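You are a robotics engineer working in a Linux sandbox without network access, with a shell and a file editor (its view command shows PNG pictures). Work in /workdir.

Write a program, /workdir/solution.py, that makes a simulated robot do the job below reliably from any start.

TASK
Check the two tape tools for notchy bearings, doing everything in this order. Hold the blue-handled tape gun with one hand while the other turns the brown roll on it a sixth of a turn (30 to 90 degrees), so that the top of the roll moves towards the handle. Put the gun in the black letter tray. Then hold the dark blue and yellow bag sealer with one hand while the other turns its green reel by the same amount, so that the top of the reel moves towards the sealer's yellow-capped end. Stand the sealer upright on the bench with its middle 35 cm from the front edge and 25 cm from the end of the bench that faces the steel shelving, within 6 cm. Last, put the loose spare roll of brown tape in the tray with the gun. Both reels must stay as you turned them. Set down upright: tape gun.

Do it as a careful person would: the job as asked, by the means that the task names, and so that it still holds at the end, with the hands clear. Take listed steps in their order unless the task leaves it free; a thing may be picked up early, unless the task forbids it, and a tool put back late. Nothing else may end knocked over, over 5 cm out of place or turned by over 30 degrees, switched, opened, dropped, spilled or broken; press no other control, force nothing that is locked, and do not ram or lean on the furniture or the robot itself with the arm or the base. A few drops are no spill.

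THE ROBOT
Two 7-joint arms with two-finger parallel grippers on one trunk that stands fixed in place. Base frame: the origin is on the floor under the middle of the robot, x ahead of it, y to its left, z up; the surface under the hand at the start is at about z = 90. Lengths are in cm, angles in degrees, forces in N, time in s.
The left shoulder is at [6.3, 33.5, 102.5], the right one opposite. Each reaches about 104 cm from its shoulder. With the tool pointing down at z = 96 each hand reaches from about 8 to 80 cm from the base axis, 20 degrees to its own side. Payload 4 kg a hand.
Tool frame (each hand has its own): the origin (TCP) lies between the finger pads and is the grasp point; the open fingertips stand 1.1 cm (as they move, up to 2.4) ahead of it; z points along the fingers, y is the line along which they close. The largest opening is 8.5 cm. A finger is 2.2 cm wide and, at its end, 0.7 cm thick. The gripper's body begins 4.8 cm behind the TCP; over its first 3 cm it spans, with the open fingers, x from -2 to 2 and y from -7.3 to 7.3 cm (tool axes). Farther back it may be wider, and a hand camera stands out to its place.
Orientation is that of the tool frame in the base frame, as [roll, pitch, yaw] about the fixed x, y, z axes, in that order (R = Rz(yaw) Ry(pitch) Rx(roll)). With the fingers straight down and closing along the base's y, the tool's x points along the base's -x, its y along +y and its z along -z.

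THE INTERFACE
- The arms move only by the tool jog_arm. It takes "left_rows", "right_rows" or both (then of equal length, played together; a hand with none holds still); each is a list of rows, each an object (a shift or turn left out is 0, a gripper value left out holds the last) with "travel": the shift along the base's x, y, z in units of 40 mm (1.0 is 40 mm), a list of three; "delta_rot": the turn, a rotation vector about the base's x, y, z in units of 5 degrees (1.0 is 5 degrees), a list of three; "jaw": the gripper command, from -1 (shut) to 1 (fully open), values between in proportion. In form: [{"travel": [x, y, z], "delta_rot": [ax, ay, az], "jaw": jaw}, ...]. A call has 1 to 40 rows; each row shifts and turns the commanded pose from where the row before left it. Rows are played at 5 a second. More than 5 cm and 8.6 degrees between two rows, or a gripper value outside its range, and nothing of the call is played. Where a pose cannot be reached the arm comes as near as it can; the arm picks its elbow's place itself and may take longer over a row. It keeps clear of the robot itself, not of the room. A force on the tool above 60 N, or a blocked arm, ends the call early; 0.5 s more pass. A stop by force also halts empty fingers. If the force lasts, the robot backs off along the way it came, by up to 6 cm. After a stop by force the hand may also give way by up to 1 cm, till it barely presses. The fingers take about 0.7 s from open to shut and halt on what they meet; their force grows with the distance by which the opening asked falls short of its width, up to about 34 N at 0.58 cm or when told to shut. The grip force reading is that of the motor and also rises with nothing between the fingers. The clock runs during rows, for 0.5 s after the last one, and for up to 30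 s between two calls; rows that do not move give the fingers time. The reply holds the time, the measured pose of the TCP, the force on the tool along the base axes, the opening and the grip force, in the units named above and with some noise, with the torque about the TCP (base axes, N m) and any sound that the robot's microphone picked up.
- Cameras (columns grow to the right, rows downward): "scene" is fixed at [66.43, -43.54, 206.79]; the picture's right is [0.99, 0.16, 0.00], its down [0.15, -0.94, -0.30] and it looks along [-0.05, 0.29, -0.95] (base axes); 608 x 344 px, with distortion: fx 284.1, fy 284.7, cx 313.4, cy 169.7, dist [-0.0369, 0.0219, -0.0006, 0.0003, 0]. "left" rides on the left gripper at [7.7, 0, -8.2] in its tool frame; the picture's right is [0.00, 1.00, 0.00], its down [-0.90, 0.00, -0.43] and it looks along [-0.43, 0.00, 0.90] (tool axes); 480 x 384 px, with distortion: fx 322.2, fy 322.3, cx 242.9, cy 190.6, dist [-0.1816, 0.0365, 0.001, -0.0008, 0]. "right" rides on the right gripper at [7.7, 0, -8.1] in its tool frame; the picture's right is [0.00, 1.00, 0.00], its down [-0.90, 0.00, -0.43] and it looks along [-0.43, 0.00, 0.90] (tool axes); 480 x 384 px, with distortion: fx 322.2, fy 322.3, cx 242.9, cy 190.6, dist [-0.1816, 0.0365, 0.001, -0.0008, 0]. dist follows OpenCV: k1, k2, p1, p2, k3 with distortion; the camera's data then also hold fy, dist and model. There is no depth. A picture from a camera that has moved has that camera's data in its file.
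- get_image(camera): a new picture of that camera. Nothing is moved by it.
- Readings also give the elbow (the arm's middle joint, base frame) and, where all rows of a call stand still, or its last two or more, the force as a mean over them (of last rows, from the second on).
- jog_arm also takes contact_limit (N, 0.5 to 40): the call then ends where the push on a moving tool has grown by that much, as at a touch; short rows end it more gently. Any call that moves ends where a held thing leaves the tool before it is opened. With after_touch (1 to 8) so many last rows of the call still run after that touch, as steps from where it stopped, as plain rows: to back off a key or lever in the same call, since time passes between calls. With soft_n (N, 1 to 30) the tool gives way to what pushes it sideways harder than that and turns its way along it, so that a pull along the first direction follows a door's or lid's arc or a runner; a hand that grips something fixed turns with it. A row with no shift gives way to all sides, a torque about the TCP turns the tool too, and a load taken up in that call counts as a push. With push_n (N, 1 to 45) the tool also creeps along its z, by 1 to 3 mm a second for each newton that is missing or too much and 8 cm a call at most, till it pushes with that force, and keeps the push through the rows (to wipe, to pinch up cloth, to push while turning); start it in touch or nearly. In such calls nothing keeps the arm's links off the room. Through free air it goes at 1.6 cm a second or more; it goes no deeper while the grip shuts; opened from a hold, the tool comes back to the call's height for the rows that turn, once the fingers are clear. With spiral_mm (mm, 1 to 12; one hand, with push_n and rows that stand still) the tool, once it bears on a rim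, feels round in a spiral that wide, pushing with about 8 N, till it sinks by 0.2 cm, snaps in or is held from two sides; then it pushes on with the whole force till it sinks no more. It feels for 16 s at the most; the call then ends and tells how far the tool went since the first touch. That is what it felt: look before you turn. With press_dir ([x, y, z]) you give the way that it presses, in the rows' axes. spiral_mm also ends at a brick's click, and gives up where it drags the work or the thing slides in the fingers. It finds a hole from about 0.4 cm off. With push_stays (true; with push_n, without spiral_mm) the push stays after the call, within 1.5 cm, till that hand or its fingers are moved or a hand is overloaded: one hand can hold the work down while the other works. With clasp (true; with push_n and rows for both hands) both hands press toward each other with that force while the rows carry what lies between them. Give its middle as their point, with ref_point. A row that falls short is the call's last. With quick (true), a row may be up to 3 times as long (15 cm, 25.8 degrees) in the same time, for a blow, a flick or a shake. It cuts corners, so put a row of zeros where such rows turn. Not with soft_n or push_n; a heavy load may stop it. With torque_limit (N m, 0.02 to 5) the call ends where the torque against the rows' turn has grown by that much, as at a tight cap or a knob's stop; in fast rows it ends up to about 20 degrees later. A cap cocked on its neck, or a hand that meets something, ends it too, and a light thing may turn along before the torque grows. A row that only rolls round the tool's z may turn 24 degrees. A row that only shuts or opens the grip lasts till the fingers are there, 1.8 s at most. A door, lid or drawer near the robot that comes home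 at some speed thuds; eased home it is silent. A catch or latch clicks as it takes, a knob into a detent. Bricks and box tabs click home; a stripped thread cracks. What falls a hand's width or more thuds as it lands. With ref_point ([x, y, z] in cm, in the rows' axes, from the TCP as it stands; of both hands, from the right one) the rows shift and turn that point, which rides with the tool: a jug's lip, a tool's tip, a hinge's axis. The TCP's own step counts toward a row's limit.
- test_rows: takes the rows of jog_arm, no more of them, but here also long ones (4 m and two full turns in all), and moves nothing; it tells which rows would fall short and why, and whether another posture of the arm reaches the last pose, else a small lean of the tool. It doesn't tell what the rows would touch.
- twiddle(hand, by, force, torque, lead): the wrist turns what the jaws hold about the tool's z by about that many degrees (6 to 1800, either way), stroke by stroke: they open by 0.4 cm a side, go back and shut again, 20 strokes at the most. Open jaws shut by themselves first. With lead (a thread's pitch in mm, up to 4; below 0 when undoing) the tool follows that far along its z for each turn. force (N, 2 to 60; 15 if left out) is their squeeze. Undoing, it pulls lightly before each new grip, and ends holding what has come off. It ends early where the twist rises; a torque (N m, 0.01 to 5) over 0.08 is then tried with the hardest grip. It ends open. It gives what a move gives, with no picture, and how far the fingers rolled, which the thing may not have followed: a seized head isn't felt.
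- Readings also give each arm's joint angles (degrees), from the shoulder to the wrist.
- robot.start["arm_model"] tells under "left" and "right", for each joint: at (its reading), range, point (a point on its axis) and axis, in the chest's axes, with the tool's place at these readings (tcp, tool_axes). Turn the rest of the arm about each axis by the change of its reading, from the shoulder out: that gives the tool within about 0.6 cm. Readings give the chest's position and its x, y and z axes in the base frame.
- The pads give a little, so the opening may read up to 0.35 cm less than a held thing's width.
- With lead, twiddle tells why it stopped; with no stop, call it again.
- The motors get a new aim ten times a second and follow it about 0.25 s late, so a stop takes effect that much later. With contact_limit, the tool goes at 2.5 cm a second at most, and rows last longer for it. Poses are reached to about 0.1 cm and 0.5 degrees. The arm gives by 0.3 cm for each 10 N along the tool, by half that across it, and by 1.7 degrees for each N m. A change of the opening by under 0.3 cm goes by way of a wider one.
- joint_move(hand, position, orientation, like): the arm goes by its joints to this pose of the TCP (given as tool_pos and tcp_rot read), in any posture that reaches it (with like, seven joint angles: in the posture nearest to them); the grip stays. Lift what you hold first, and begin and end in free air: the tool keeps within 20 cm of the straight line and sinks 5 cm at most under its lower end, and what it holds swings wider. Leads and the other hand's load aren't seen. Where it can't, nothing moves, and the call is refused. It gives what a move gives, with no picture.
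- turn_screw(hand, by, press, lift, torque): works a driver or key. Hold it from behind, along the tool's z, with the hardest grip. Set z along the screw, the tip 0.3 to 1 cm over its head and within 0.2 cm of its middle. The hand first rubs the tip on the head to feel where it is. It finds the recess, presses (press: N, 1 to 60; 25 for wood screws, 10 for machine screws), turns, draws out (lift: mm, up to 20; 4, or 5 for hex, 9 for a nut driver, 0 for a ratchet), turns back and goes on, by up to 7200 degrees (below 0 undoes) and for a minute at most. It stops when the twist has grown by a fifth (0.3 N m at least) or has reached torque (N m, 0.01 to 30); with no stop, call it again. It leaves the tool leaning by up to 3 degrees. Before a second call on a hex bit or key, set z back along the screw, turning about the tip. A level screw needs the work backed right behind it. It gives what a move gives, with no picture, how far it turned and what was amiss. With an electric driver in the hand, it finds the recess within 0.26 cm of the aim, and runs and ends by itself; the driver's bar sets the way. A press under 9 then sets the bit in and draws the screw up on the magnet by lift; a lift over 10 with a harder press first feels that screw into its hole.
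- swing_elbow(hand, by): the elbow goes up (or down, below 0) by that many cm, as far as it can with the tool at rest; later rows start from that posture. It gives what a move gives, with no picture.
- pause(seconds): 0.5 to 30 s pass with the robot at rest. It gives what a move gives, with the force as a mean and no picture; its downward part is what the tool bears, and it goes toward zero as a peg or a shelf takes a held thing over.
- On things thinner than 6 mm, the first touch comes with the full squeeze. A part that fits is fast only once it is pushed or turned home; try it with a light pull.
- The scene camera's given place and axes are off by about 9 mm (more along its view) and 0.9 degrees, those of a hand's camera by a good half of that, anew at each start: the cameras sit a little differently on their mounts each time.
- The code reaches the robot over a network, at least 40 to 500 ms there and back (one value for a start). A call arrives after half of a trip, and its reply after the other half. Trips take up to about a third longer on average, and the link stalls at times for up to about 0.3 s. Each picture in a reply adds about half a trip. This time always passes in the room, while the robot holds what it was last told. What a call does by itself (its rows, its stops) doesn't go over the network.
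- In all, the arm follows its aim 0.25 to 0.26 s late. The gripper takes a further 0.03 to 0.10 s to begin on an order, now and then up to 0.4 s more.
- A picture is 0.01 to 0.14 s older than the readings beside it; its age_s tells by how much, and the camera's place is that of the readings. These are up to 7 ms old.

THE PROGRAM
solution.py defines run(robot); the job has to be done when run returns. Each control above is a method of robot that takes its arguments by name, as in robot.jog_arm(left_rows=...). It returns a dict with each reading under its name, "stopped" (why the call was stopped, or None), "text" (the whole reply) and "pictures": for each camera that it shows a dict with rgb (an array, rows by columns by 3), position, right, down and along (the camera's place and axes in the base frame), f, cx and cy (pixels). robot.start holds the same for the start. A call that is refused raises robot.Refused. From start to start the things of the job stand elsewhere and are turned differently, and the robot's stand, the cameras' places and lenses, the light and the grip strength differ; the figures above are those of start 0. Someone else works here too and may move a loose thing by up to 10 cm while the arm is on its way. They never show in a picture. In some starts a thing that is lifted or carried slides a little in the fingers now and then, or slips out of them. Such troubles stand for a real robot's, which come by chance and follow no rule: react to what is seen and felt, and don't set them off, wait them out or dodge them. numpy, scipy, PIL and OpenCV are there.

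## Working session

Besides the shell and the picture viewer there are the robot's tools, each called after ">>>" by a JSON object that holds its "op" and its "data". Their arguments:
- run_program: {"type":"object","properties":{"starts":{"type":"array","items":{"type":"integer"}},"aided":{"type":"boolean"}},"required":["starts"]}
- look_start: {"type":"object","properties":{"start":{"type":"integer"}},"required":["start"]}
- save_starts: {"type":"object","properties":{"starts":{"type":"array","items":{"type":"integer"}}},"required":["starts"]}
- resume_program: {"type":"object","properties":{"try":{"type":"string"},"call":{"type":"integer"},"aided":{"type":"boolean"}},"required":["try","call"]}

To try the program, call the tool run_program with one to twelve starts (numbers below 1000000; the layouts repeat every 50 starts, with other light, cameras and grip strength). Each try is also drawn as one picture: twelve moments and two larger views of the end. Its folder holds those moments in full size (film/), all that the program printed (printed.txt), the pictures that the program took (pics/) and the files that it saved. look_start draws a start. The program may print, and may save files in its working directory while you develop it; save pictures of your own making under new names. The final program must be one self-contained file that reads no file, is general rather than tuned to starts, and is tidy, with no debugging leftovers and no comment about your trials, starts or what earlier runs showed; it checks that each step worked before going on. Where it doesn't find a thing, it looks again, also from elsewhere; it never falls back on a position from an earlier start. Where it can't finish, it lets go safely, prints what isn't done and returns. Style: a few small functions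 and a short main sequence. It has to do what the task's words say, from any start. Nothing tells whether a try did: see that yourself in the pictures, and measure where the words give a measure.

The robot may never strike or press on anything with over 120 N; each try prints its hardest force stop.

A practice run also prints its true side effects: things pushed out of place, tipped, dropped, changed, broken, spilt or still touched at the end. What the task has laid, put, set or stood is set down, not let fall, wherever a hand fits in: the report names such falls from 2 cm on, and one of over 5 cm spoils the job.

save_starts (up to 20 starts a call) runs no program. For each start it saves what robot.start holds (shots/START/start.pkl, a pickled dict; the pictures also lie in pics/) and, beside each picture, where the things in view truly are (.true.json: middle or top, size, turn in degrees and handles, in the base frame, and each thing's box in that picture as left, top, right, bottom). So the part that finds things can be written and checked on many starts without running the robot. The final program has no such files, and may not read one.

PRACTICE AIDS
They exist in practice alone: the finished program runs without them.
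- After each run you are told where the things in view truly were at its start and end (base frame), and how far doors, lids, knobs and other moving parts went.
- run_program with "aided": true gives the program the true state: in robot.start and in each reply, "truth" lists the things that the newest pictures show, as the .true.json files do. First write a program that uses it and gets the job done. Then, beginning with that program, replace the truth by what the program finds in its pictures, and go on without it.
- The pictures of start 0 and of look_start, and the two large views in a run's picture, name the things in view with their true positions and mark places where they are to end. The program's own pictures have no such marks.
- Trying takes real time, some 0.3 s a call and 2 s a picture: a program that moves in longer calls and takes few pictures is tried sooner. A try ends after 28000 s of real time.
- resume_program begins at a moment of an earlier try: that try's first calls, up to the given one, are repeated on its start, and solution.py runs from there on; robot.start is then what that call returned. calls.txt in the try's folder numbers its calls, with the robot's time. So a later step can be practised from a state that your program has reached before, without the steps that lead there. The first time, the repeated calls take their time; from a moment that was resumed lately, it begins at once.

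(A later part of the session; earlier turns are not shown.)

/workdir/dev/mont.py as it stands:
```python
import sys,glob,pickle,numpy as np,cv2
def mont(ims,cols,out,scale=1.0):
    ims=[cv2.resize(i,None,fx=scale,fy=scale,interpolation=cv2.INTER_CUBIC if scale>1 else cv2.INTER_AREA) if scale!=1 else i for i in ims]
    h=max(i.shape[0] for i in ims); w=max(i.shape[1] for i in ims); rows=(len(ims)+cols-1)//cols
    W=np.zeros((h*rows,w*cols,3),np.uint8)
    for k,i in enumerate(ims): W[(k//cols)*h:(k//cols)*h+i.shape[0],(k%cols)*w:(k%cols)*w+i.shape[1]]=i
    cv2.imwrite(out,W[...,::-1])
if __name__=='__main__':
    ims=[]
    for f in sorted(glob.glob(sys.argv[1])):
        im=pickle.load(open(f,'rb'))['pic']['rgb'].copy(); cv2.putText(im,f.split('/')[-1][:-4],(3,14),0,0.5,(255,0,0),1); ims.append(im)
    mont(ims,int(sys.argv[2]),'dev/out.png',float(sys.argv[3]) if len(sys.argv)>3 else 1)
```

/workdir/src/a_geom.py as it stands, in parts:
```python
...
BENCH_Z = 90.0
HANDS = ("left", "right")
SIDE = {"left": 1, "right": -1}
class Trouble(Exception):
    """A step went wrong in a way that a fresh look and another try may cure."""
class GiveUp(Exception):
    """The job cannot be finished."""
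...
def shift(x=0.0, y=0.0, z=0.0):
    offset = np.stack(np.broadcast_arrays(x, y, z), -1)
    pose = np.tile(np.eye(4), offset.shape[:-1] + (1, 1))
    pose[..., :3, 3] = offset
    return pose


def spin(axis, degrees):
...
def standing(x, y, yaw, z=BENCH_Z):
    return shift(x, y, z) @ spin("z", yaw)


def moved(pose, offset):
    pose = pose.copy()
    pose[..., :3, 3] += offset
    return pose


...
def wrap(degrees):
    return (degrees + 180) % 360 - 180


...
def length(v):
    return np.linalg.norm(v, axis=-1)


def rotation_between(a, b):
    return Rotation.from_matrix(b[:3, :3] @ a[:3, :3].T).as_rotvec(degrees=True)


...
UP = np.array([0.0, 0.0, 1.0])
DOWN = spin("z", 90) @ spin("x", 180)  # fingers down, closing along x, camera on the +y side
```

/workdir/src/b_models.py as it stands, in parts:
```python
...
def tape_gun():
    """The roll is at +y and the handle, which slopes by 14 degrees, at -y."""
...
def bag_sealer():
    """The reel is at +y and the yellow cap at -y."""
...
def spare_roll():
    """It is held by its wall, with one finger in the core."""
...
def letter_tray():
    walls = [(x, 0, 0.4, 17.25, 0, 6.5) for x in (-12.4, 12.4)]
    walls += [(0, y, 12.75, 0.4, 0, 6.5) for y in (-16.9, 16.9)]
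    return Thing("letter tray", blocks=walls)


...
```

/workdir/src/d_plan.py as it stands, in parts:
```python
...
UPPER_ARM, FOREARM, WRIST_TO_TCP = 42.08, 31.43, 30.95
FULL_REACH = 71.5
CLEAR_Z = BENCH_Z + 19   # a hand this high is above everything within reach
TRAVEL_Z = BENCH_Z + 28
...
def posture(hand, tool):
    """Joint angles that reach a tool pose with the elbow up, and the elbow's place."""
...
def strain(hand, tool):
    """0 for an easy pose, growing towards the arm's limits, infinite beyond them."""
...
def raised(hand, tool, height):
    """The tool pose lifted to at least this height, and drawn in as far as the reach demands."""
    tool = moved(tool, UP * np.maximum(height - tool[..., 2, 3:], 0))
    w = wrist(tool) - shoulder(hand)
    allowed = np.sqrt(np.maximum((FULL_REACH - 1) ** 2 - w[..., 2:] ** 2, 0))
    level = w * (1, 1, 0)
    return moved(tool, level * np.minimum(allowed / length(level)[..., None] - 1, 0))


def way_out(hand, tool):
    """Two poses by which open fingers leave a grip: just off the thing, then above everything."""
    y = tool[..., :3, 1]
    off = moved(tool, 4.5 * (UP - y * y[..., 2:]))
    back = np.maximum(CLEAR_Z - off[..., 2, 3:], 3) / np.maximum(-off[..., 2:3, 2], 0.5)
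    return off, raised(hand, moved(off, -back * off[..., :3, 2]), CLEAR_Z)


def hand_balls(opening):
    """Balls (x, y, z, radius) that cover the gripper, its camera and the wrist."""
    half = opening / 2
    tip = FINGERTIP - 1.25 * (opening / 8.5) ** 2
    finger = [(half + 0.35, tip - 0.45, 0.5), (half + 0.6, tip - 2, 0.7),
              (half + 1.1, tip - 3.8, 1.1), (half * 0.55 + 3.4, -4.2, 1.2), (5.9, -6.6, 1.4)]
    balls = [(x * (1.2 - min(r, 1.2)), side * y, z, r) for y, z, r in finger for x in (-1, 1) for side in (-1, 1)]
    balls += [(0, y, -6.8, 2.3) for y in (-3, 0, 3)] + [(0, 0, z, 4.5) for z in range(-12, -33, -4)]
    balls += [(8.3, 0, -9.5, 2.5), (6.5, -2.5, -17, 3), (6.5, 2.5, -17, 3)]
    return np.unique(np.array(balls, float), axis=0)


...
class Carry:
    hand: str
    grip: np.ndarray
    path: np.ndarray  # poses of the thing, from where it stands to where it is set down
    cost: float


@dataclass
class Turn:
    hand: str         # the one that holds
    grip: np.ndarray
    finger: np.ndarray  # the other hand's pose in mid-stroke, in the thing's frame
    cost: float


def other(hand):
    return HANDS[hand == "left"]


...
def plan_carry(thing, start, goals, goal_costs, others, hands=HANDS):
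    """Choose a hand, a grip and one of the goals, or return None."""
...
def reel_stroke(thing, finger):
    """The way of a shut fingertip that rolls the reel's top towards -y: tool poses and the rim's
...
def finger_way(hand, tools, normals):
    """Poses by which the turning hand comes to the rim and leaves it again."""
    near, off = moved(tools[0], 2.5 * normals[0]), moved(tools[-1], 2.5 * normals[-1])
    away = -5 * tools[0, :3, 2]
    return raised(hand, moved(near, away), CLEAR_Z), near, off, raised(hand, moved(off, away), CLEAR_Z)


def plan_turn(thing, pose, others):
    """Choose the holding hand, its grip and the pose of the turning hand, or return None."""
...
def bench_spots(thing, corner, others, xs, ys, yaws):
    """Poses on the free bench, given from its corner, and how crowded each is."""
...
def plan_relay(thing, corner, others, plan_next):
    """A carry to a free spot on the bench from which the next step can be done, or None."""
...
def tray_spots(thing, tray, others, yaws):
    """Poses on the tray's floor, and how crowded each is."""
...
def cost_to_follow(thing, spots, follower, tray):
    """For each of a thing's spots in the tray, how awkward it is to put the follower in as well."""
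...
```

```bash
cd /workdir; sed -i 's/^FULL_REACH = 71.5/FULL_REACH = 72.6/; s/(FULL_REACH - 1) \*\* 2/(FULL_REACH - 2) ** 2/' src/d_plan.py
cat > src/e_act.py <<'E'
# ---------------------------------------------------------------- the arms

class Arms:
    """The robot's controls in terms of poses, with its latest readings."""

    def __init__(self, robot):
        self.robot = robot
        self.reading = robot.start

    def call(self, control, **arguments):
        try:
            reply = getattr(self.robot, control)(**arguments)
        except self.robot.Refused as refusal:
            raise Trouble(f"{control} was refused: {refusal}") from None
        if "left_tool_pos" in reply:
            self.reading = reply
        return reply

    def pose(self, hand):
        pose = shift(*self.reading[f"{hand}_tool_pos"])
        pose[:3, :3] = Rotation.from_euler("xyz", self.reading[f"{hand}_tcp_rot"], degrees=True).as_matrix()
        return pose

    def width(self, hand):
        return self.reading[f"{hand}_gripper_width"]

    def force(self, hand):
        """The force on the hand, as a mean over a short rest."""
        return np.array(self.call("pause", seconds=0.6)[f"{hand}_force"])

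    def fingers(self, hand, width):
        self.call("jog_arm", **{f"{hand}_rows": [{"jaw": float(np.clip(width / 4.26 - 1, -1, 1))}]})

    def jog(self, hand, poses, speed, start=None, **options):
        """Move along straight legs at this speed in cm/s; return why the robot stopped, if it did."""
        rows, at = [], self.pose(hand) if start is None else start
        for pose in poses:
            travel, turn = pose[:3, 3] - at[:3, 3], rotation_between(at, pose)
            count = int(np.ceil(max(length(travel) / (speed / 5), length(turn) / min(8, speed * 0.7)) - 1e-6))
            rows += [{"travel": (travel / count / 4).tolist(), "delta_rot": (turn / count / 5).tolist()}
                     for _ in range(count)]
            at = pose
        for first in range(0, len(rows), 40):
            stopped = self.call("jog_arm", **{f"{hand}_rows": rows[first:first + 40]}, **options)["stopped"]
            if stopped:
                return stopped
        return None

    def follow(self, hand, poses, speed=15, **options):
        """Jog through these poses and make sure of having arrived."""
        stopped = self.jog(hand, poses, speed, **options)
        at = self.pose(hand)
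        if stopped or length(at[:3, 3] - poses[-1][:3, 3]) > 1.0 or length(rotation_between(at, poses[-1])) > 4:
            raise Trouble(f"the {hand} hand did not arrive: {stopped or 'out of reach'}")

    def travel(self, hand, goal):
        """Take an empty hand that is clear of the things to another such pose."""
        if length(self.pose(hand)[:3, 3] - goal[:3, 3]) < 0.3 and length(rotation_between(self.pose(hand), goal)) < 1:
            return
        if self.pose(hand)[2, 3] < TRAVEL_Z - 1:
            self.jog(hand, [raised(hand, self.pose(hand), TRAVEL_Z)], 20)
        over = raised(hand, goal, TRAVEL_Z)
        angles = Rotation.from_matrix(over[:3, :3]).as_euler("xyz", degrees=True)
        self.call("joint_move", hand=hand, position=over[:3, 3].tolist(), orientation=angles.tolist(),
                  like=posture(hand, over)[0].tolist())
        self.follow(hand, [goal], 20)

    def park(self, hand):
        self.travel(hand, standing(33, 47 * SIDE[hand], -90, TRAVEL_Z + 4) @ spin("x", 15) @ DOWN)


# ---------------------------------------------------------------- handling

def grasp(cell, thing, plan):
    arms, hand = cell.arms, plan.hand
    tool = thing.pose @ plan.grip
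    off, above = way_out(hand, tool)
    cell.exits[hand] = [above]
    arms.follow(hand, [above])
    arms.fingers(hand, thing.opening)
    cell.exits[hand] = [off, above]
    arms.follow(hand, [off, tool], 2.5, contact_limit=7)
    arms.fingers(hand, 0)
    if abs(arms.width(hand) - thing.width) > 0.5:
        raise Trouble(f"the fingers closed on {arms.width(hand):.1f} cm, not on the {thing.name}")


def release(cell, thing, hand):
    cell.arms.fingers(hand, thing.opening)
    off, above = cell.exits[hand] = way_out(hand, cell.arms.pose(hand))
    cell.arms.follow(hand, [off], 8)
    cell.arms.follow(hand, [above])
    del cell.exits[hand]


def carry(cell, thing, plan):
    """Lift the held thing, take it along the planned path and set it down by touch."""
    arms, hand = cell.arms, plan.hand
    tools = plan.path @ plan.grip
    arms.follow(hand, tools[1:2], 5)
    arms.follow(hand, tools[2:-1], 12)
    if not arms.jog(hand, [moved(tools[-1], -1.5 * UP)], 2, contact_limit=thing.weight + 2):
        raise Trouble(f"the {thing.name} found no support")
    thing.pose = plan.path[-1]


def turn_reel(cell, thing, plan):
    """Roll the reel with the free hand's shut fingertips, keeping a steady push on its rim."""
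    arms, hand = cell.arms, other(plan.hand)
    tools, normals = reel_stroke(thing, plan.finger)
    tools, normals = thing.pose @ tools, normals @ thing.pose[:3, :3].T
    before, near, off, after = finger_way(hand, tools, normals)
    arms.travel(hand, before)
    cell.peek(hand, "before")
    arms.fingers(hand, 0)
    cell.exits[hand] = [before]
    arms.follow(hand, [near], 2.5, contact_limit=5)
    idle = arms.force(hand)
    cell.exits[hand] = [near, before]
    if not arms.jog(hand, [moved(tools[0], -2 * normals[0])], 1, contact_limit=3):
        raise Trouble(f"the fingertips did not meet the reel of the {thing.name}")
    for k in range(len(tools)):
        for _ in range(5):
            force = arms.force(hand) - idle
            push = force @ normals[k]
            cell.log(k, force, push, normals[k])
            if abs(push - REEL_PUSH) < 1.5:
                break
            arms.jog(hand, [moved(tools[k], normals[k] * np.clip(0.045 * (push - REEL_PUSH), -0.3, 0.3))], 1, tools[k])
        if k + 1 < len(tools):
            arms.jog(hand, [tools[k + 1]], 1, tools[k])
    arms.follow(hand, [moved(arms.pose(hand), 2.5 * normals[-1])], 3)
    arms.follow(hand, [after])
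    del cell.exits[hand]
    arms.fingers(hand, 8.5)
    cell.peek(hand, "after")
    arms.park(hand)


REEL_PUSH = 5.0


def choose(cell, thing, plan_for):
    """The plan for a step, or a carry to a better spot if it is too awkward from here."""
    plan = plan_for(thing.pose)
    if plan is None or plan.cost > plan.easy:
        relay = plan_relay(thing, cell.corner, cell.besides(thing), plan_for)
        if relay and (plan is None or plan_for(relay.path[-1]).cost < plan.cost - 3):
            return relay, False
    if plan is None:
        raise GiveUp(f"no hand can do this with the {thing.name} where it stands")
    return plan, True


def perform(cell, thing, plan_for):
    for _ in range(8):
        plan, final = choose(cell, thing, plan_for)
        cell.arms.park(other(plan.hand))
        planned = thing.pose
        cell.look_closely(thing, plan)
        if length(thing.pose[:3, 3] - planned[:3, 3]) > 2:
            continue
        grasp(cell, thing, plan)
        (turn_reel if isinstance(plan, Turn) else carry)(cell, thing, plan)
        release(cell, thing, plan.hand)
        cell.look_closely(thing, plan)
        if final:
            return


def check_reel(cell, thing):
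    perform(cell, thing, lambda pose: plan_turn(thing, pose, cell.besides(thing)))


def put_in_tray(cell, thing, follower=None):
    rest = [t for t in cell.besides(thing) if t not in (cell.tray, follower)]
    spots, costs = tray_spots(thing, cell.tray, rest, range(0, 360, 10 if follower else 30))
    if follower:
        costs += cost_to_follow(thing, spots, follower, cell.tray)
        spots, costs = spots[np.isfinite(costs)], costs[np.isfinite(costs)]
    perform(cell, thing, lambda pose: plan_carry(thing, pose, spots, costs, cell.besides(thing)))


def stand_on_bench(cell, thing):
    spots, costs = bench_spots(thing, cell.corner, cell.besides(thing), [35], [25], range(0, 360, 15))
    perform(cell, thing, lambda pose: plan_carry(thing, pose, spots, costs, cell.besides(thing)))


def run(robot):
    cell = Cell(robot)
    cell.survey()
    check_reel(cell, cell.gun)
    put_in_tray(cell, cell.gun, cell.roll)
    check_reel(cell, cell.sealer)
    stand_on_bench(cell, cell.sealer)
    put_in_tray(cell, cell.roll)
    cell.survey()
E
python3 - <<'E'
s=open('/workdir/src/d_plan.py').read()
s=s.replace('''to where it is set down
    cost: float
''','''to where it is set down
    cost: float
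    easy = 16.0       # the cost up to which no better spot is looked for
''').replace('''in the thing's frame
    cost: float
''','''in the thing's frame
    cost: float
    easy = 4.0
''')
s=s.replace('''def hand_balls(opening):''','''CAMERA = shift(7.7, 0, -8.15) @ spin("y", -25.5) @ spin("z", 90)  # in the tool frame


def viewing(hand, tool, target):
    """A pose, turned like this one, from which the hand's camera has the target in full view."""
    camera = tool @ CAMERA
    ray = camera[:3, 2] - 0.1 * camera[:3, 1]
    return raised(hand, moved(tool, target - 26 * ray - camera[:3, 3]), CLEAR_Z + 1)


def overview(hand):
    return standing(47, 23 * SIDE[hand], -90, BENCH_Z + 42) @ spin("x", 45) @ DOWN


def hand_balls(opening):''')
open('/workdir/src/d_plan.py','w').write(s)
E
cat > dev/truthcell.py <<'E'
import pickle
NAMES={'tape gun':'tape gun','bag sealer':'bag neck sealer','spare roll':'parcel tape roll','letter tray':'returns card tray'}
class LogArms(Arms):
    def __init__(s,robot):
        super().__init__(robot); s.truth={}; s.n=0; s.calls=0; s.take(robot.start)
    def take(s,rep):
        ch=[]
        for t in rep.get('truth',[]):
            o=s.truth.get(t['name']); s.truth[t['name']]=t
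            if o and 'centre' in t and t['name'] in NAMES.values() and (np.abs(np.subtract(o['centre'],t['centre'])).max()>0.25 or abs(wrap(o['yaw']-t['yaw']))>1.5 or abs(o['tilt']-t['tilt'])>1.5): ch.append('%s %s y%s t%s'%(t['name'][:8],t['centre'],t['yaw'],t['tilt']))
            if o and 'now' in t and 'reel' in t['name'] and abs(o['now']-t['now'])>0.3: ch.append('%s now %s'%(t['name'],t['now']))
        return ch
    def call(s,control,**a):
        rep=super().call(control,**a); ch=s.take(rep); s.calls+=1
        h=a.get('hand') or ('left' if 'left_rows' in a else 'right' if 'right_rows' in a else None)
        r=s.reading; extra=[l for l in rep['text'].split('\n') if l.split(':')[0] not in r or 'sound' in l or 'hear' in l] if control!='get_image' else []
        print('#%d %.1f %s'%(s.calls,r['time_s'],control[:5]),*((h[0],r[h+'_tool_pos'],'F',r[h+'_force'],'T',r[h+'_ft_torque'],'w',r[h+'_gripper_width']) if h else ()),'STOP '+rep['stopped'][:110] if rep['stopped'] else '',*['>>'+c for c in ch],*[e[:100] for e in extra if not e.startswith('stopped')],*['%s=%s'%(k,str(v)[:90]) for k,v in rep.items() if not k.startswith(('left_','right_','chest','left joints','right joints')) and k not in('stopped','text','time_s','truth','pictures')])
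        return rep
    def snap(s,cam,tag):
        rep=s.call('get_image',camera=cam); pic=rep['pictures'][cam]
        pickle.dump({'pic':pic,'truth':dict(s.truth),'cam':cam,'tag':tag,'last':{k:v for k,v in s.reading.items() if k not in('pictures','truth','arm_model')}},open(f'v{s.n:03d}_{cam}_{tag}.pkl','wb')); s.n+=1
class Cell:
    def __init__(s,robot):
        s.arms=LogArms(robot); s.things=s.gun,s.sealer,s.roll,s.tray=tape_gun(),bag_sealer(),spare_roll(),letter_tray(); s.exits={}
    def besides(s,t): return [x for x in s.things if x is not t]
    def update(s):
        for th in s.things:
            t=s.arms.truth[NAMES[th.name]]; th.pose=standing(t['centre'][0],t['centre'][1],t['yaw'],t['foot_top_z'][0])
        b=s.arms.truth['packing bench end']['top']; s.corner=standing(b[0]-43.5,b[1]-21.5,0)
    def survey(s):
        for h in HANDS: s.arms.travel(h,overview(h)); s.arms.fingers(h,8.6)
        for c in('left','right','scene'): s.arms.snap(c,'survey')
        s.update()
    def look_closely(s,thing,plan):
        print('LOOK',thing.name,type(plan).__name__,plan.hand,round(plan.cost,1))
        s.arms.travel(plan.hand,viewing(plan.hand,thing.pose@plan.grip,thing.pose[:3,3]+UP*thing.blocks[0][5]*0.6))
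        s.arms.snap(plan.hand,thing.name.split()[1]); s.update()
    def peek(s,h,tag): s.arms.snap(h,tag)
    def log(s,k,f,push,n): print('   reel',k,'push %.1f side %.1f'%(push,length(f-push*n)))
E
cat src/a_geom.py src/b_models.py src/d_plan.py src/e_act.py dev/truthcell.py > solution.py; python3 -c "
exec(open('/workdir/solution.py').read()); print(CAMERA.round(2)); print([ (posture(h,overview(h))[0].round(),strain(h,overview(h))) for h in HANDS])"
```

```text
[[ 0.   -0.9  -0.43  7.7 ]
 [ 1.    0.    0.    0.  ]
 [ 0.   -0.43  0.9  -8.15]
 [ 0.    0.    0.    1.  ]]
[(array([ 29., -11.,  -0.,  82.,  22.,  69., -29.]), array(0.00783145)), (array([ 29., -11.,  -0.,  82.,  22.,  69., -29.]), array(0.00783145))]
```

>>> {"op": "run_program", "data": {"starts": [3], "aided": true}}

```text
start 3: the program crashed; ended at 280 s after 177 calls; force stops 0; side effects: water bottle tipped; spray tipped; spray on the floor; sponge on the floor; marker was pushed out of place; water bottle was pushed out of place; picture: runs/007_start3/film.png
truly, at the start (base frame, cm): tape gun middle [55.1, -22.1, 97.5], turned -7.0 degrees; tape gun reel middle [55.8, -13.9, 100.2], turned to 0.0 degrees (shut 0.0, open 360.0); card tray top [82.0, 2.0, 90.4], turned -90.0 degrees; bag neck sealer middle [60.5, 31.6, 97.7], turned 120.0 degrees; sealer tape reel middle [52.6, 27.1, 99.5], turned to -0.0 degrees (shut 0.0, open 360.0); packing bench end top [78.5, -33.5, 90.0], turned -90.0 degrees; parcel tape roll middle [49.1, 5.8, 92.4], turned 105.0 degrees; returns card tray middle [82.0, 2.0, 93.2], turned -90.0 degrees; tape gun roller middle [55.9, -16.3, 91.7], turned to -0.0 degrees (shut 0.0, open 360.0)
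truly, at the end (base frame, cm): tape gun middle [84.1, -0.8, 97.9], turned -60.0 degrees; tape gun reel middle [91.1, 3.5, 100.9], turned to 28.8 degrees (shut 0.0, open 360.0); card tray top [105.8, 17.9, 90.4], turned -83.0 degrees; bag neck sealer middle [69.9, -30.1, 97.7], turned 120.0 degrees; sealer tape reel middle [62.0, -34.7, 99.5], turned to 57.4 degrees (shut 0.0, open 360.0); packing bench end top [78.5, -33.5, 90.0], turned -90.0 degrees; parcel tape roll middle [43.8, -15.3, 92.4], turned 65.0 degrees; returns card tray middle [105.8, 17.9, 93.2], turned -83.0 degrees; sealer tape arm middle [74.3, -27.6, 97.2], turned to -0.0 degrees (shut 0.0, open 20.0)
truly, parts that move: tape gun reel turns from 0 (shut) to 360 (open) degrees: 0 at the start, -0.1 to 28.8 on the way, 28.8 at the end; sealer tape reel turns from 0 (shut) to 360 (open) degrees: -0 at the start, -1.5 to 59.3 on the way, 57.4 at the end; tape gun roller turns from 0 (shut) to 360 (open) degrees: -0 at the start, -10.7 to 79.3 on the way, 79.2 at the end; sealer tape arm turns from 0 (shut) to 20 (open) degrees: -0 at the start, -0 to -0 on the way, -0 at the end
] F [-0.6, 0.4, 0.6] T [-0.01, -0.02, 0.0] w 5.99 
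#165 258.9 jog_a r [57.09, 26.25, 102.85] F [-0.2, 0.6, 0.6] T [-0.04, -0.03, 0.01] w 5.99 
#166 260.1 jog_a r [57.12, 26.21, 102.89] F [0.1, 0.5, -0.7] T [0.0, -0.06, 0.04] w 2.11 
#167 261.4 jog_a r [57.24, 26.27, 105.57] F [1.4, 0.1, 2.0] T [-0.12, 0.08, 0.03] w 2.09 
#168 270.0 jog_a r [69.98, -28.61, 105.59] F [-2.7, 2.3, 3.9] T [0.08, -0.07, 0.08] w 2.09  >>bag neck [69.1, -29.1, 97.7] y120.0 t0 >>parcel t [43.8, -15.3, 92.4] y65.0 t0
#169 270.8 jog_a r [70.78, -29.61, 105.58] F [-0.4, 1.5, 3.7] T [0.09, 0.0, 0.01] w 2.09  >>bag neck [69.9, -30.1, 97.7] y120.0 t0
#170 272.0 jog_a r [70.77, -29.63, 105.57] F [-0.4, 1.0, -1.6] T [0.12, -0.14, 0.06] w 2.09 STOP stopped in row 3 (right hand): the force on the tool changed by as much as was asked; the commanded pose now l stopped in row 3 (right hand)=the force on the tool changed by as much as was asked; the commanded pose now lies on the 
#171 273.6 jog_a r [70.77, -29.63, 105.58] F [0.5, 0.3, 0.6] T [-0.02, -0.01, -0.01] w 5.97 
#172 274.8 jog_a r [70.82, -29.5, 110.09] F [0.5, -0.6, -0.7] T [0.01, -0.02, 0.04] w 5.97 
#173 275.8 jog_a r [68.54, -30.91, 113.16] F [0.2, 0.0, 0.0] T [0.05, -0.03, 0.03] w 5.97 
LOOK bag sealer Carry right 3.5
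#174 276.8 jog_a r [68.57, -30.93, 117.85] F [-0.3, 0.3, 0.2] T [0.03, 0.04, 0.0] w 5.97 
#175 278.6 joint r [61.58, -34.86, 118.02] F [-0.2, -0.6, 0.0] T [-0.01, 0.01, 0.0] w 5.97 
#176 279.6 jog_a r [61.63, -34.8, 112.58] F [-0.2, -0.3, 0.6] T [-0.02, -0.02, -0.04] w 5.97 
#177 279.6 get_i  taken=
Traceback (most recent call last):
  File "solution.py", line 673, in run
    put_in_tray(cell, cell.roll)
    ~~~~~~~~~~~^^^^^^^^^^^^^^^^^
  File "solution.py", line 658, in put_in_tray
    perform(cell, thing, lambda pose: plan_carry(thing, pose, spots, costs, cell.besides(thing)))
    ~~~~~~~^^^^^^^^^^^^^^^^^^^^^^^^^^^^^^^^^^^^^^^^^^^^^^^^^^^^^^^^^^^^^^^^^^^^^^^^^^^^^^^^^^^^^^
  File "solution.py", line 634, in perform
    plan, final = choose(cell, thing, plan_for)
                  ~~~~~~^^^^^^^^^^^^^^^^^^^^^^^
  File "solution.py", line 628, in choose
    raise GiveUp(f"no hand can do this with the {thing.name} where it stands")
<run_path>.GiveUp: no hand can do this with the spare roll where it stands
```

```bash
cd /workdir; sed -n 14,110p runs/007_start3/printed.txt | grep -v pause | sed 's/STOP stopped in row/STOP/; s/the force on the tool changed.*//; s/T \[[^]]*\]//' | cut -c1-200
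```

```text
#13 35.0 joint r [54.42, -27.96, 118.02] F [0.6, 0.2, 0.1]  w 8.52 
#14 36.2 jog_a r [54.28, -27.96, 114.39] F [1.0, 0.0, 1.1]  w 8.52 
#15 36.2 get_i  taken=
#16 37.3 jog_a r [54.16, -29.96, 109.06] F [1.1, -1.1, -0.6]  w 8.52 
#17 38.3 jog_a r [54.24, -29.92, 109.05] F [0.3, 0.3, 0.5]  w 6.05 
#18 45.1 jog_a r [54.69, -25.33, 94.63] F [0.3, 0.6, 0.1]  w 6.05 
#19 46.3 jog_a r [54.65, -25.31, 94.62] F [-1.3, 0.0, 0.6]  w 2.99  >>tape gun [55.3, -22.1, 97.5] y-5.0 t0
#20 49.3 joint l [57.59, -1.74, 117.96] F [0.2, 0.3, 0.4]  w 8.52 
#21 50.5 jog_a l [57.66, -1.52, 109.08] F [0.0, -0.8, 0.1]  w 8.52 
#22 50.5 get_i  taken=
#23 52.6 jog_a l [57.64, -1.54, 109.05] F [0.9, -0.1, -0.6]  w 0.01 
#24 56.0 jog_a l [57.02, -5.56, 103.39] F [0.0, 0.2, 0.8]  w 0.01 
#26 60.8 jog_a l [56.84, -7.72, 102.63] F [-0.2, 0.3, -0.1]  w 0.01 STOP 15 (left hand): 
   reel 0 push 0.5 side 0.8
#28 63.0 jog_a l [56.86, -7.79, 102.61] F [0.2, 2.4, 2.6]  w 0.01 
   reel 0 push 3.1 side 1.5
#30 65.0 jog_a l [56.83, -7.83, 102.59] F [0.4, 3.5, 2.8]  w 0.01 
   reel 0 push 4.8 side 0.9
#32 67.4 jog_a l [56.84, -7.91, 102.69] F [1.1, 4.5, -0.1]  w 0.01 
   reel 1 push 3.0 side 1.3
#34 69.4 jog_a l [56.86, -7.94, 102.72] F [1.4, 4.8, -0.7]  w 0.01 
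   reel 1 push 4.6 side 2.2
#36 71.8 jog_a l [56.88, -8.17, 103.18] F [1.4, 5.5, -1.3]  w 0.01 
   reel 2 push 3.2 side 3.0
#38 73.8 jog_a l [56.81, -8.18, 103.14] F [0.8, 4.6, -0.1]  w 0.01 
   reel 2 push 4.3 side 2.6
#40 76.2 jog_a l [56.86, -8.44, 103.5] F [1.0, 7.0, -0.5]  w 0.01  >>tape gun reel now 3.3
   reel 3 push 5.2 side 4.4
#42 78.6 jog_a l [56.83, -8.78, 104.0] F [1.6, 6.7, 0.3]  w 0.01  >>tape gun reel now 10.9
   reel 4 push 5.6 side 3.2
#44 81.0 jog_a l [56.81, -9.07, 104.4] F [0.6, 5.9, 1.5]  w 0.01  >>tape gun reel now 15.3
   reel 5 push 6.9 side 2.8
#46 83.0 jog_a l [56.76, -9.16, 104.48] F [1.0, 4.6, 1.5]  w 0.01 
   reel 5 push 5.0 side 2.5
#48 85.4 jog_a l [56.7, -9.47, 104.91] F [0.7, 5.3, 0.8]  w 0.01  >>tape gun reel now 17.7
   reel 6 push 4.4 side 2.3
#50 87.8 jog_a l [56.68, -9.84, 105.28] F [0.8, 5.5, 0.4]  w 0.01  >>tape gun reel now 21.2
   reel 7 push 4.7 side 3.2
#52 90.2 jog_a l [56.61, -10.35, 105.65] F [0.9, 5.3, 2.7]  w 0.01  >>tape gun reel now 28.5
   reel 8 push 5.1 side 2.9
#54 93.0 jog_a l [56.73, -9.39, 107.87] F [-1.0, -0.2, 0.1]  w 0.01  >>tape gun [55.3, -22.2, 97.5] y-6.0 t0
#55 94.0 jog_a l [57.04, -5.59, 111.16] F [0.0, -0.1, -0.5]  w 0.01 
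#56 95.5 jog_a l [57.04, -5.57, 111.2] F [-0.2, -0.4, -0.1]  w 8.5 
#57 95.5 get_i  taken=
#58 96.7 jog_a l [57.06, -5.53, 117.84] F [1.0, -0.1, -0.1]  w 8.5 
#59 99.8 joint l [32.95, 46.99, 122.04] F [0.2, -0.2, -1.1]  w 8.5 
#60 100.6 jog_a l [33.05, 47.06, 121.91] F [0.0, 0.4, -0.1]  w 8.5 
#61 101.8 jog_a r [54.67, -25.4, 94.65] F [0.3, -0.7, -0.8]  w 6.01 
#62 103.0 jog_a r [54.58, -25.4, 99.08] F [-0.5, -0.4, 0.4]  w 6.01 
#63 104.4 jog_a r [54.1, -29.89, 109.04] F [-0.6, -0.1, -0.3]  w 6.01 
LOOK tape gun Turn right 0.2
#64 105.7 jog_a r [54.09, -29.96, 118.01] F [-0.4, 0.4, 0.1]  w 6.01 
#65 106.6 joint r [54.43, -27.97, 117.99] F [0.3, 0.5, 0.6]  w 6.01 
#66 107.4 jog_a r [54.34, -27.95, 114.6] F [-0.3, 0.5, 1.2]  w 6.01 
#67 107.4 get_i  taken=
LOOK tape gun Carry right 5.9
#68 108.7 jog_a r [54.27, -28.03, 117.86] F [-0.8, 0.0, -0.1]  w 6.01 
#69 110.0 joint r [54.44, -30.63, 117.95] F [0.6, -0.8, 0.4]  w 6.01 
#70 111.0 jog_a r [54.42, -30.63, 113.26] F [-0.9, 1.1, 0.6]  w 6.01 
#71 111.0 get_i  taken=
#72 112.2 jog_a r [54.14, -32.56, 108.88] F [-0.2, -1.2, -0.3]  w 6.01 
#73 113.0 jog_a r [54.17, -32.54, 108.94] F [0.3, -0.2, 0.0]  w 6.01 
#74 120.3 jog_a r [54.9, -25.58, 94.49] F [0.1, 0.0, -0.5]  w 6.01 
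#75 121.5 jog_a r [54.85, -25.53, 94.47] F [-1.0, -0.6, 0.4]  w 2.93 
#76 122.8 jog_a r [54.96, -25.58, 97.02] F [-0.3, -0.8, -3.4]  w 2.93  >>tape gun [55.8, -21.3, 99.2] y-6.0 t19
#77 127.5 jog_a r [81.12, -2.27, 103.18] F [-0.1, 0.6, -3.9]  w 2.93  >>tape gun [85.4, -0.2, 104.7] y-60.0 t31 >>returns  [103.6, 16.9, 93.2] y-83.0 t0 heard: thud, thud, thud, thud heard=thud, thud,
#78 133.0 jog_a r [81.07, -2.23, 94.79] F [-0.3, -0.8, -1.4]  w 2.93 STOP 24 (right hand): 
#79 134.2 jog_a r [81.11, -2.15, 94.79] F [0.1, -0.5, 0.7]  w 6.01 
#80 135.4 jog_a r [81.13, -2.24, 99.3] F [0.4, 0.5, -0.2]  w 6.01 
#81 136.9 jog_a r [75.01, -5.34, 109.0] F [0.2, 0.6, 0.8]  w 6.01 
LOOK tape gun Carry right 5.9
#82 138.1 jog_a r [75.07, -5.44, 117.94] F [0.4, -0.6, -1.2]  w 6.01 
#83 140.0 joint r [75.73, -5.12, 118.01] F [0.1, 0.3, 0.3]  w 6.01 
#84 141.0 jog_a r [76.71, -4.78, 113.67] F [-0.5, -0.3, 0.7]  w 6.01 
#85 141.0 get_i  taken=
#86 142.1 jog_a r [75.81, -5.05, 117.95] F [0.1, -1.1, -0.1]  w 6.01 
#87 145.4 joint r [32.98, -47.0, 121.97] F [-0.5, 1.0, 0.7]  w 6.01 
#88 146.2 jog_a r [32.99, -46.96, 121.98] F [-0.1, 0.4, 1.4]  w 6.01 
LOOK bag sealer Turn left 0.1
#89 150.5 joint l [59.02, 30.73, 117.95] F [0.8, -0.9, 1.0]  w 8.5 
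#90 151.3 jog_a l [59.02, 30.75, 115.75] F [-1.5, 0.3, 0.2]  w 8.5 
#91 151.3 get_i  taken=
```

```bash
cd /workdir; grep -E '^#(76|77|78) ' runs/007_start3/printed.txt | cut -c1-130; sed -n '111,190p' runs/007_start3/printed.txt | grep -E 'reel' | sed 's/T \[[^]]*\]//' | cut -c1-130 | tr '\n' ';' | sed 's/  */ /g'; echo; grep -E '^#(14[0-9]|15[0-9]) ' runs/007_start3/printed.txt | cut -c1-170;  ls runs/007_start3/*.pkl | xargs -n1 basename | tr '\n' ' '; mkdir -p /tmp/m; rm -f /tmp/m/*; cp runs/007_start3/v00[0148]*.pkl runs/007_start3/*after.pkl runs/007_start3/*before.pkl /tmp/m; python3 dev/mont.py '/tmp/m/*.pkl' 4
```

```text
#76 122.8 jog_a r [54.96, -25.58, 97.02] F [-0.3, -0.8, -3.4] T [-0.25, 0.01, 0.02] w 2.93  >>tape gun [55.8, -21.3, 99.2] y-6.0 t
#77 127.5 jog_a r [81.12, -2.27, 103.18] F [-0.1, 0.6, -3.9] T [-0.14, 0.23, 0.03] w 2.93  >>tape gun [85.4, -0.2, 104.7] y-60.0 t
#78 133.0 jog_a r [81.07, -2.23, 94.79] F [-0.3, -0.8, -1.4] T [0.01, -0.11, -0.04] w 2.93 STOP stopped in row 24 (right hand): th
#102 175.0 jog_a r [47.43, 23.95, 101.83] F [-0.2, -0.3, 0.5] w 0.0 STOP stopped in row 14 (right hand): the force on the tool ch; reel 0 push 0.9 side 0.5;#104 177.0 jog_a r [47.45, 24.02, 101.86] F [-2.2, -3.0, 0.6] w 0.0 >>sealer tape reel now -1.0; reel 0 push 3.2 side 1.0; reel 0 push 5.1 side 1.1;#108 181.5 jog_a r [47.59, 24.14, 102.35] F [-3.6, -3.7, 2.6] w 0.0 >>sealer tape reel now 5.8; reel 1 push 6.1 side 1.6;#110 183.9 jog_a r [47.82, 24.29, 102.87] F [-3.7, -3.5, 3.2] w 0.0 >>sealer tape reel now 14.1; reel 2 push 5.9 side 1.1;#112 186.4 jog_a r [48.09, 24.46, 103.39] F [-4.2, -2.6, 3.2] w 0.0 >>sealer tape reel now 22.5;#113 187.6 pause >>sealer tape reel now 23.0; reel 3 push 7.7 side 1.6;#114 188.4 jog_a r [48.09, 24.47, 103.4] F [-2.1, -3.1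, 3.1] w 0.0 >>sealer tape reel now 22.4; reel 3 push 5.3 side 2.2;#116 190.8 jog_a r [48.4, 24.65, 103.82] F [-2.7, -1.5, 3.4] w 0.0 >>sealer tape reel now 30.2; reel 4 push 5.0 side 0.5;#118 193.3 jog_a r [48.71, 24.79, 104.17] F [-2.6, -2.5, 2.6] w 0.0 >>sealer tape reel now 36.9;#119 194.5 pause >>sealer tape reel now 37.3; reel 5 push 5.2 side 1.0;#120 195.7 jog_a r [49.04, 25.0, 104.52] F [-0.8, -1.6, 2.8] w 0.0 >>sealer tape reel now 44.1;#121 196.9 pause >>sealer tape reel now 43.7; reel 6 push 4.2 side 1.2;#122 198.1 jog_a r [49.46, 25.24, 104.85] F [-1.0, -1.0, 2.8] w 0.0 >>sealer tape reel now 52.2; reel 7 push 3.2 side 1.1; reel 7 push 4.2 side 1.9;#126 202.5 jog_a r [49.84, 25.46, 105.11] F [-0.3, -1.7, 2.3] w 0.0 >>sealer tape reel now 59.2; reel 8 push 4.1 side 0.5;#128 205.3 jog_a r [48.75, 24.84, 107.1] F [1.1, 0.4, -0.6] w 0.0 >>sealer tape reel now 57.5;
#140 221.5 jog_a l [59.02, 30.81, 115.73] F [-0.5, 0.1, 0.5] T [-0.06, -0.05, -0.02] w 5.97 
#141 221.5 get_i  taken=
#142 221.5 get_i  taken=
#143 223.7 jog_a l [60.87, 31.95, 110.3] F [-0.2, 0.7, 1.4] T [-0.01, -0.02, -0.02] w 5.97 
#144 224.5 jog_a l [60.9, 31.94, 110.29] F [-0.2, -0.6, 0.2] T [0.0, 0.0, 0.02] w 5.97 
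#145 228.1 jog_a l [61.34, 32.15, 102.93] F [0.2, 0.7, 0.7] T [0.03, 0.05, -0.01] w 5.97 
#146 229.3 jog_a l [61.38, 32.16, 102.98] F [1.9, 0.9, 0.5] T [-0.03, 0.05, -0.04] w 2.11 
#147 230.5 jog_a l [61.36, 32.15, 105.44] F [0.1, -0.5, -7.4] T [-0.05, -0.04, -0.02] w 2.07  >>bag neck [60.5, 31.6, 100.1] y120.0 t0
#148 232.3 jog_a l [55.97, 25.52, 105.58] F [2.6, 1.1, 2.3] T [-0.06, 0.04, 0.05] w 2.07  >>bag neck [56.3, 25.7, 97.7] y120.0 t0
#149 233.6 jog_a l [55.97, 25.51, 105.58] F [0.4, 0.0, 0.4] T [-0.03, 0.09, -0.07] w 2.07 STOP stopped in row 3 (left hand): the force on the tool changed by as much as w
#150 234.8 jog_a l [55.85, 25.5, 105.57] F [-0.2, -0.2, 0.0] T [0.03, -0.02, -0.01] w 5.97 
#151 236.0 jog_a l [55.8, 25.5, 109.99] F [0.9, -1.1, -0.2] T [0.0, 0.06, 0.0] w 5.97 
#152 237.0 jog_a l [55.39, 25.22, 113.15] F [-0.1, 0.8, -0.4] T [0.03, 0.03, 0.01] w 5.97 
#153 238.0 jog_a l [55.4, 25.22, 117.91] F [0.1, -0.2, 0.4] T [-0.01, 0.01, 0.0] w 5.97 
#154 238.9 joint l [53.5, 24.14, 118.03] F [0.1, 0.5, -0.6] T [0.04, 0.03, 0.01] w 5.97 
#155 239.7 jog_a l [53.49, 24.19, 115.65] F [-0.3, -0.3, 0.7] T [0.0, 0.0, -0.04] w 5.97 
#156 239.7 get_i  taken=
#157 240.8 jog_a l [53.51, 24.19, 117.82] F [0.1, 0.2, 0.5] T [-0.01, 0.07, 0.03] w 5.97 
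#158 245.5 joint l [33.03, 46.99, 122.0] F [-0.6, -0.2, -0.9] T [-0.02, 0.0, -0.02] w 5.97 
#159 246.3 jog_a l [33.03, 46.98, 122.01] F [0.2, -0.4, 0.1] T [0.03, -0.01, 0.0] w 5.97 
v000_left_survey.pkl v001_right_survey.pkl v002_scene_survey.pkl v003_right_gun.pkl v004_left_before.pkl v005_left_after.pkl v006_right_gun.pkl v007_right_gun.pkl v008_right_gun.pkl v009_left_sealer.pkl v010_right_before.pkl v011_right_after.pkl v012_left_sealer.pkl v013_left_sealer.pkl v014_left_sealer.pkl v015_right_sealer.pkl v016_right_sealer.pkl cp: warning: source file 'runs/007_start3/v004_left_before.pkl' specified more than once
```

View /workdir/dev/out.png

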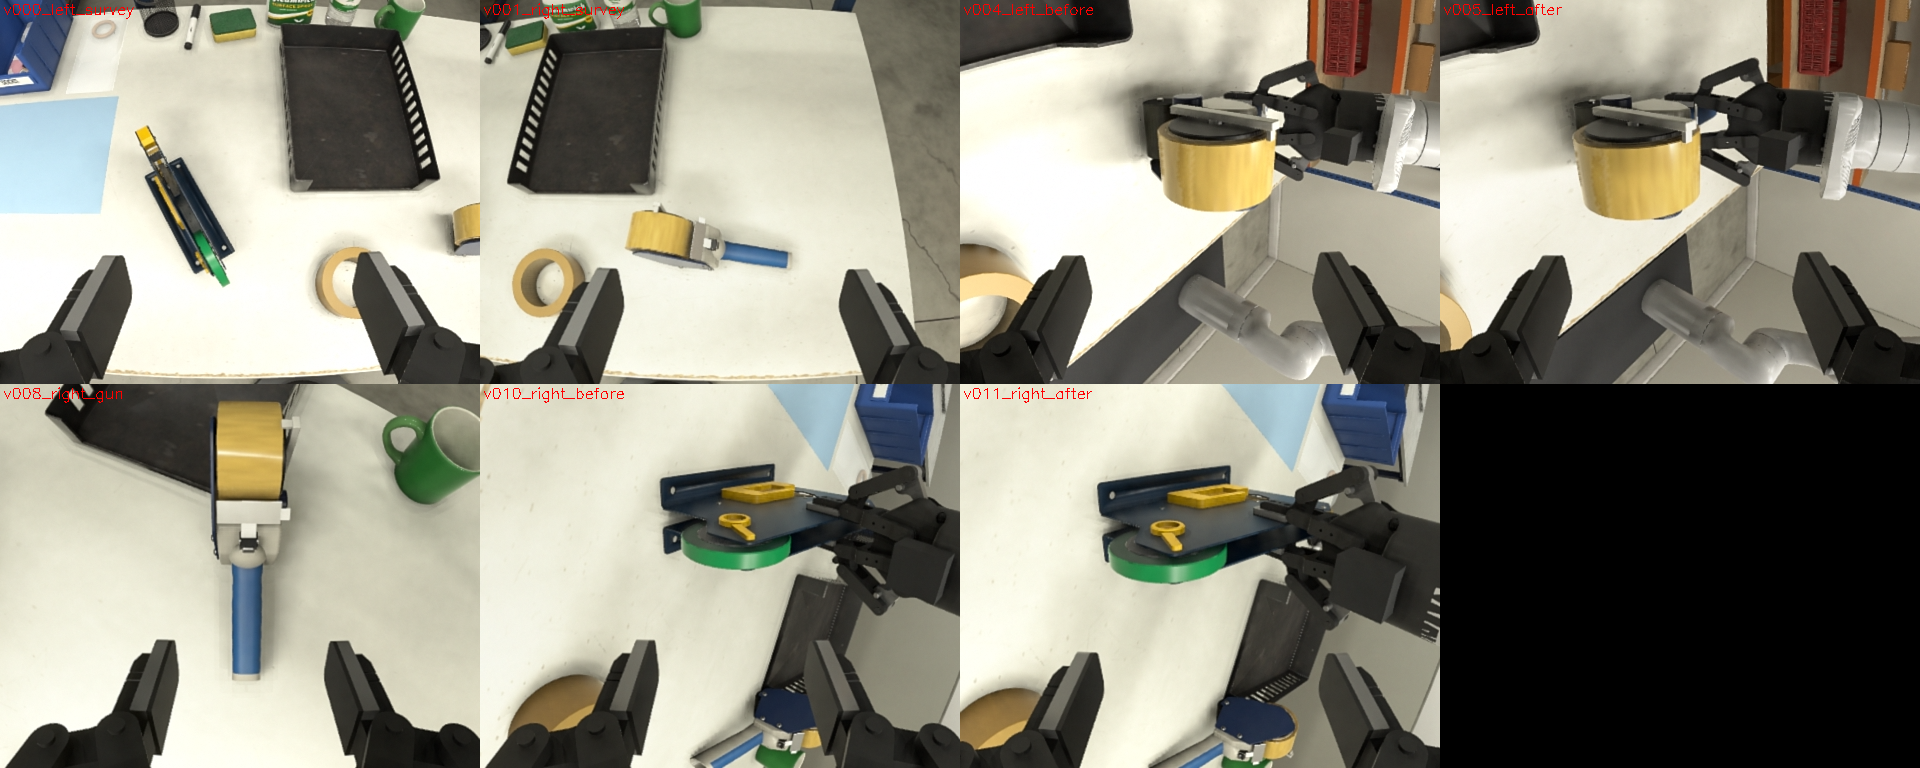

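```bash
cd /workdir; cat > dev/e3.py <<'E'
def trial(cell,thing,hand,grip,tag,opening):
    A=cell.arms; cell.update(); print('TRIAL',tag)
    tool=thing.pose@grip; off,above=way_out(hand,tool)
    off=moved(tool,-5*tool[:3,2]) if thing is cell.gun else off
    if A.pose(hand)[2,3]>114: A.travel(hand,above)
    A.fingers(hand,opening)
    A.jog(hand,[off],10); A.jog(hand,[tool],2.5,contact_limit=7)
    A.fingers(hand,0); print('   grip force',A.reading[hand+'_finger_force'])
    A.snap(hand,'grip')
    A.jog(hand,[moved(tool,3*UP)],5); A.force(hand)
    A.jog(hand,[moved(tool,[-5,0,3]),moved(tool,[0,0,3])],12); A.force(hand); print('   grip force',A.reading[hand+'_finger_force'])
    A.jog(hand,[moved(tool,-UP)],2.5,contact_limit=thing.weight+2)
    A.fingers(hand,opening); A.jog(hand,[off,above],15)
def run(robot):
    cell=Cell(robot); cell.arms.park('left')
    for y,z,t in [(2.0,7.0,35),(1.8,6.5,50)]:
        trial(cell,cell.gun,'right',shift(-0.4,y,z)@spin('x',t)@DOWN,f'gun {y} {z} {t}',8.5)
    cell.arms.park('right')
    for y,z,t in [(-1,12.9,10),(-1,11.8,10)]:
        trial(cell,cell.sealer,'left',shift(0,y,z)@spin('x',t)@DOWN,f'sealer {y} {z} {t}',6)
E
cat src/a_geom.py src/b_models.py src/d_plan.py src/e_act.py dev/truthcell.py dev/e3.py > solution.py
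```

```text
(no output)
```

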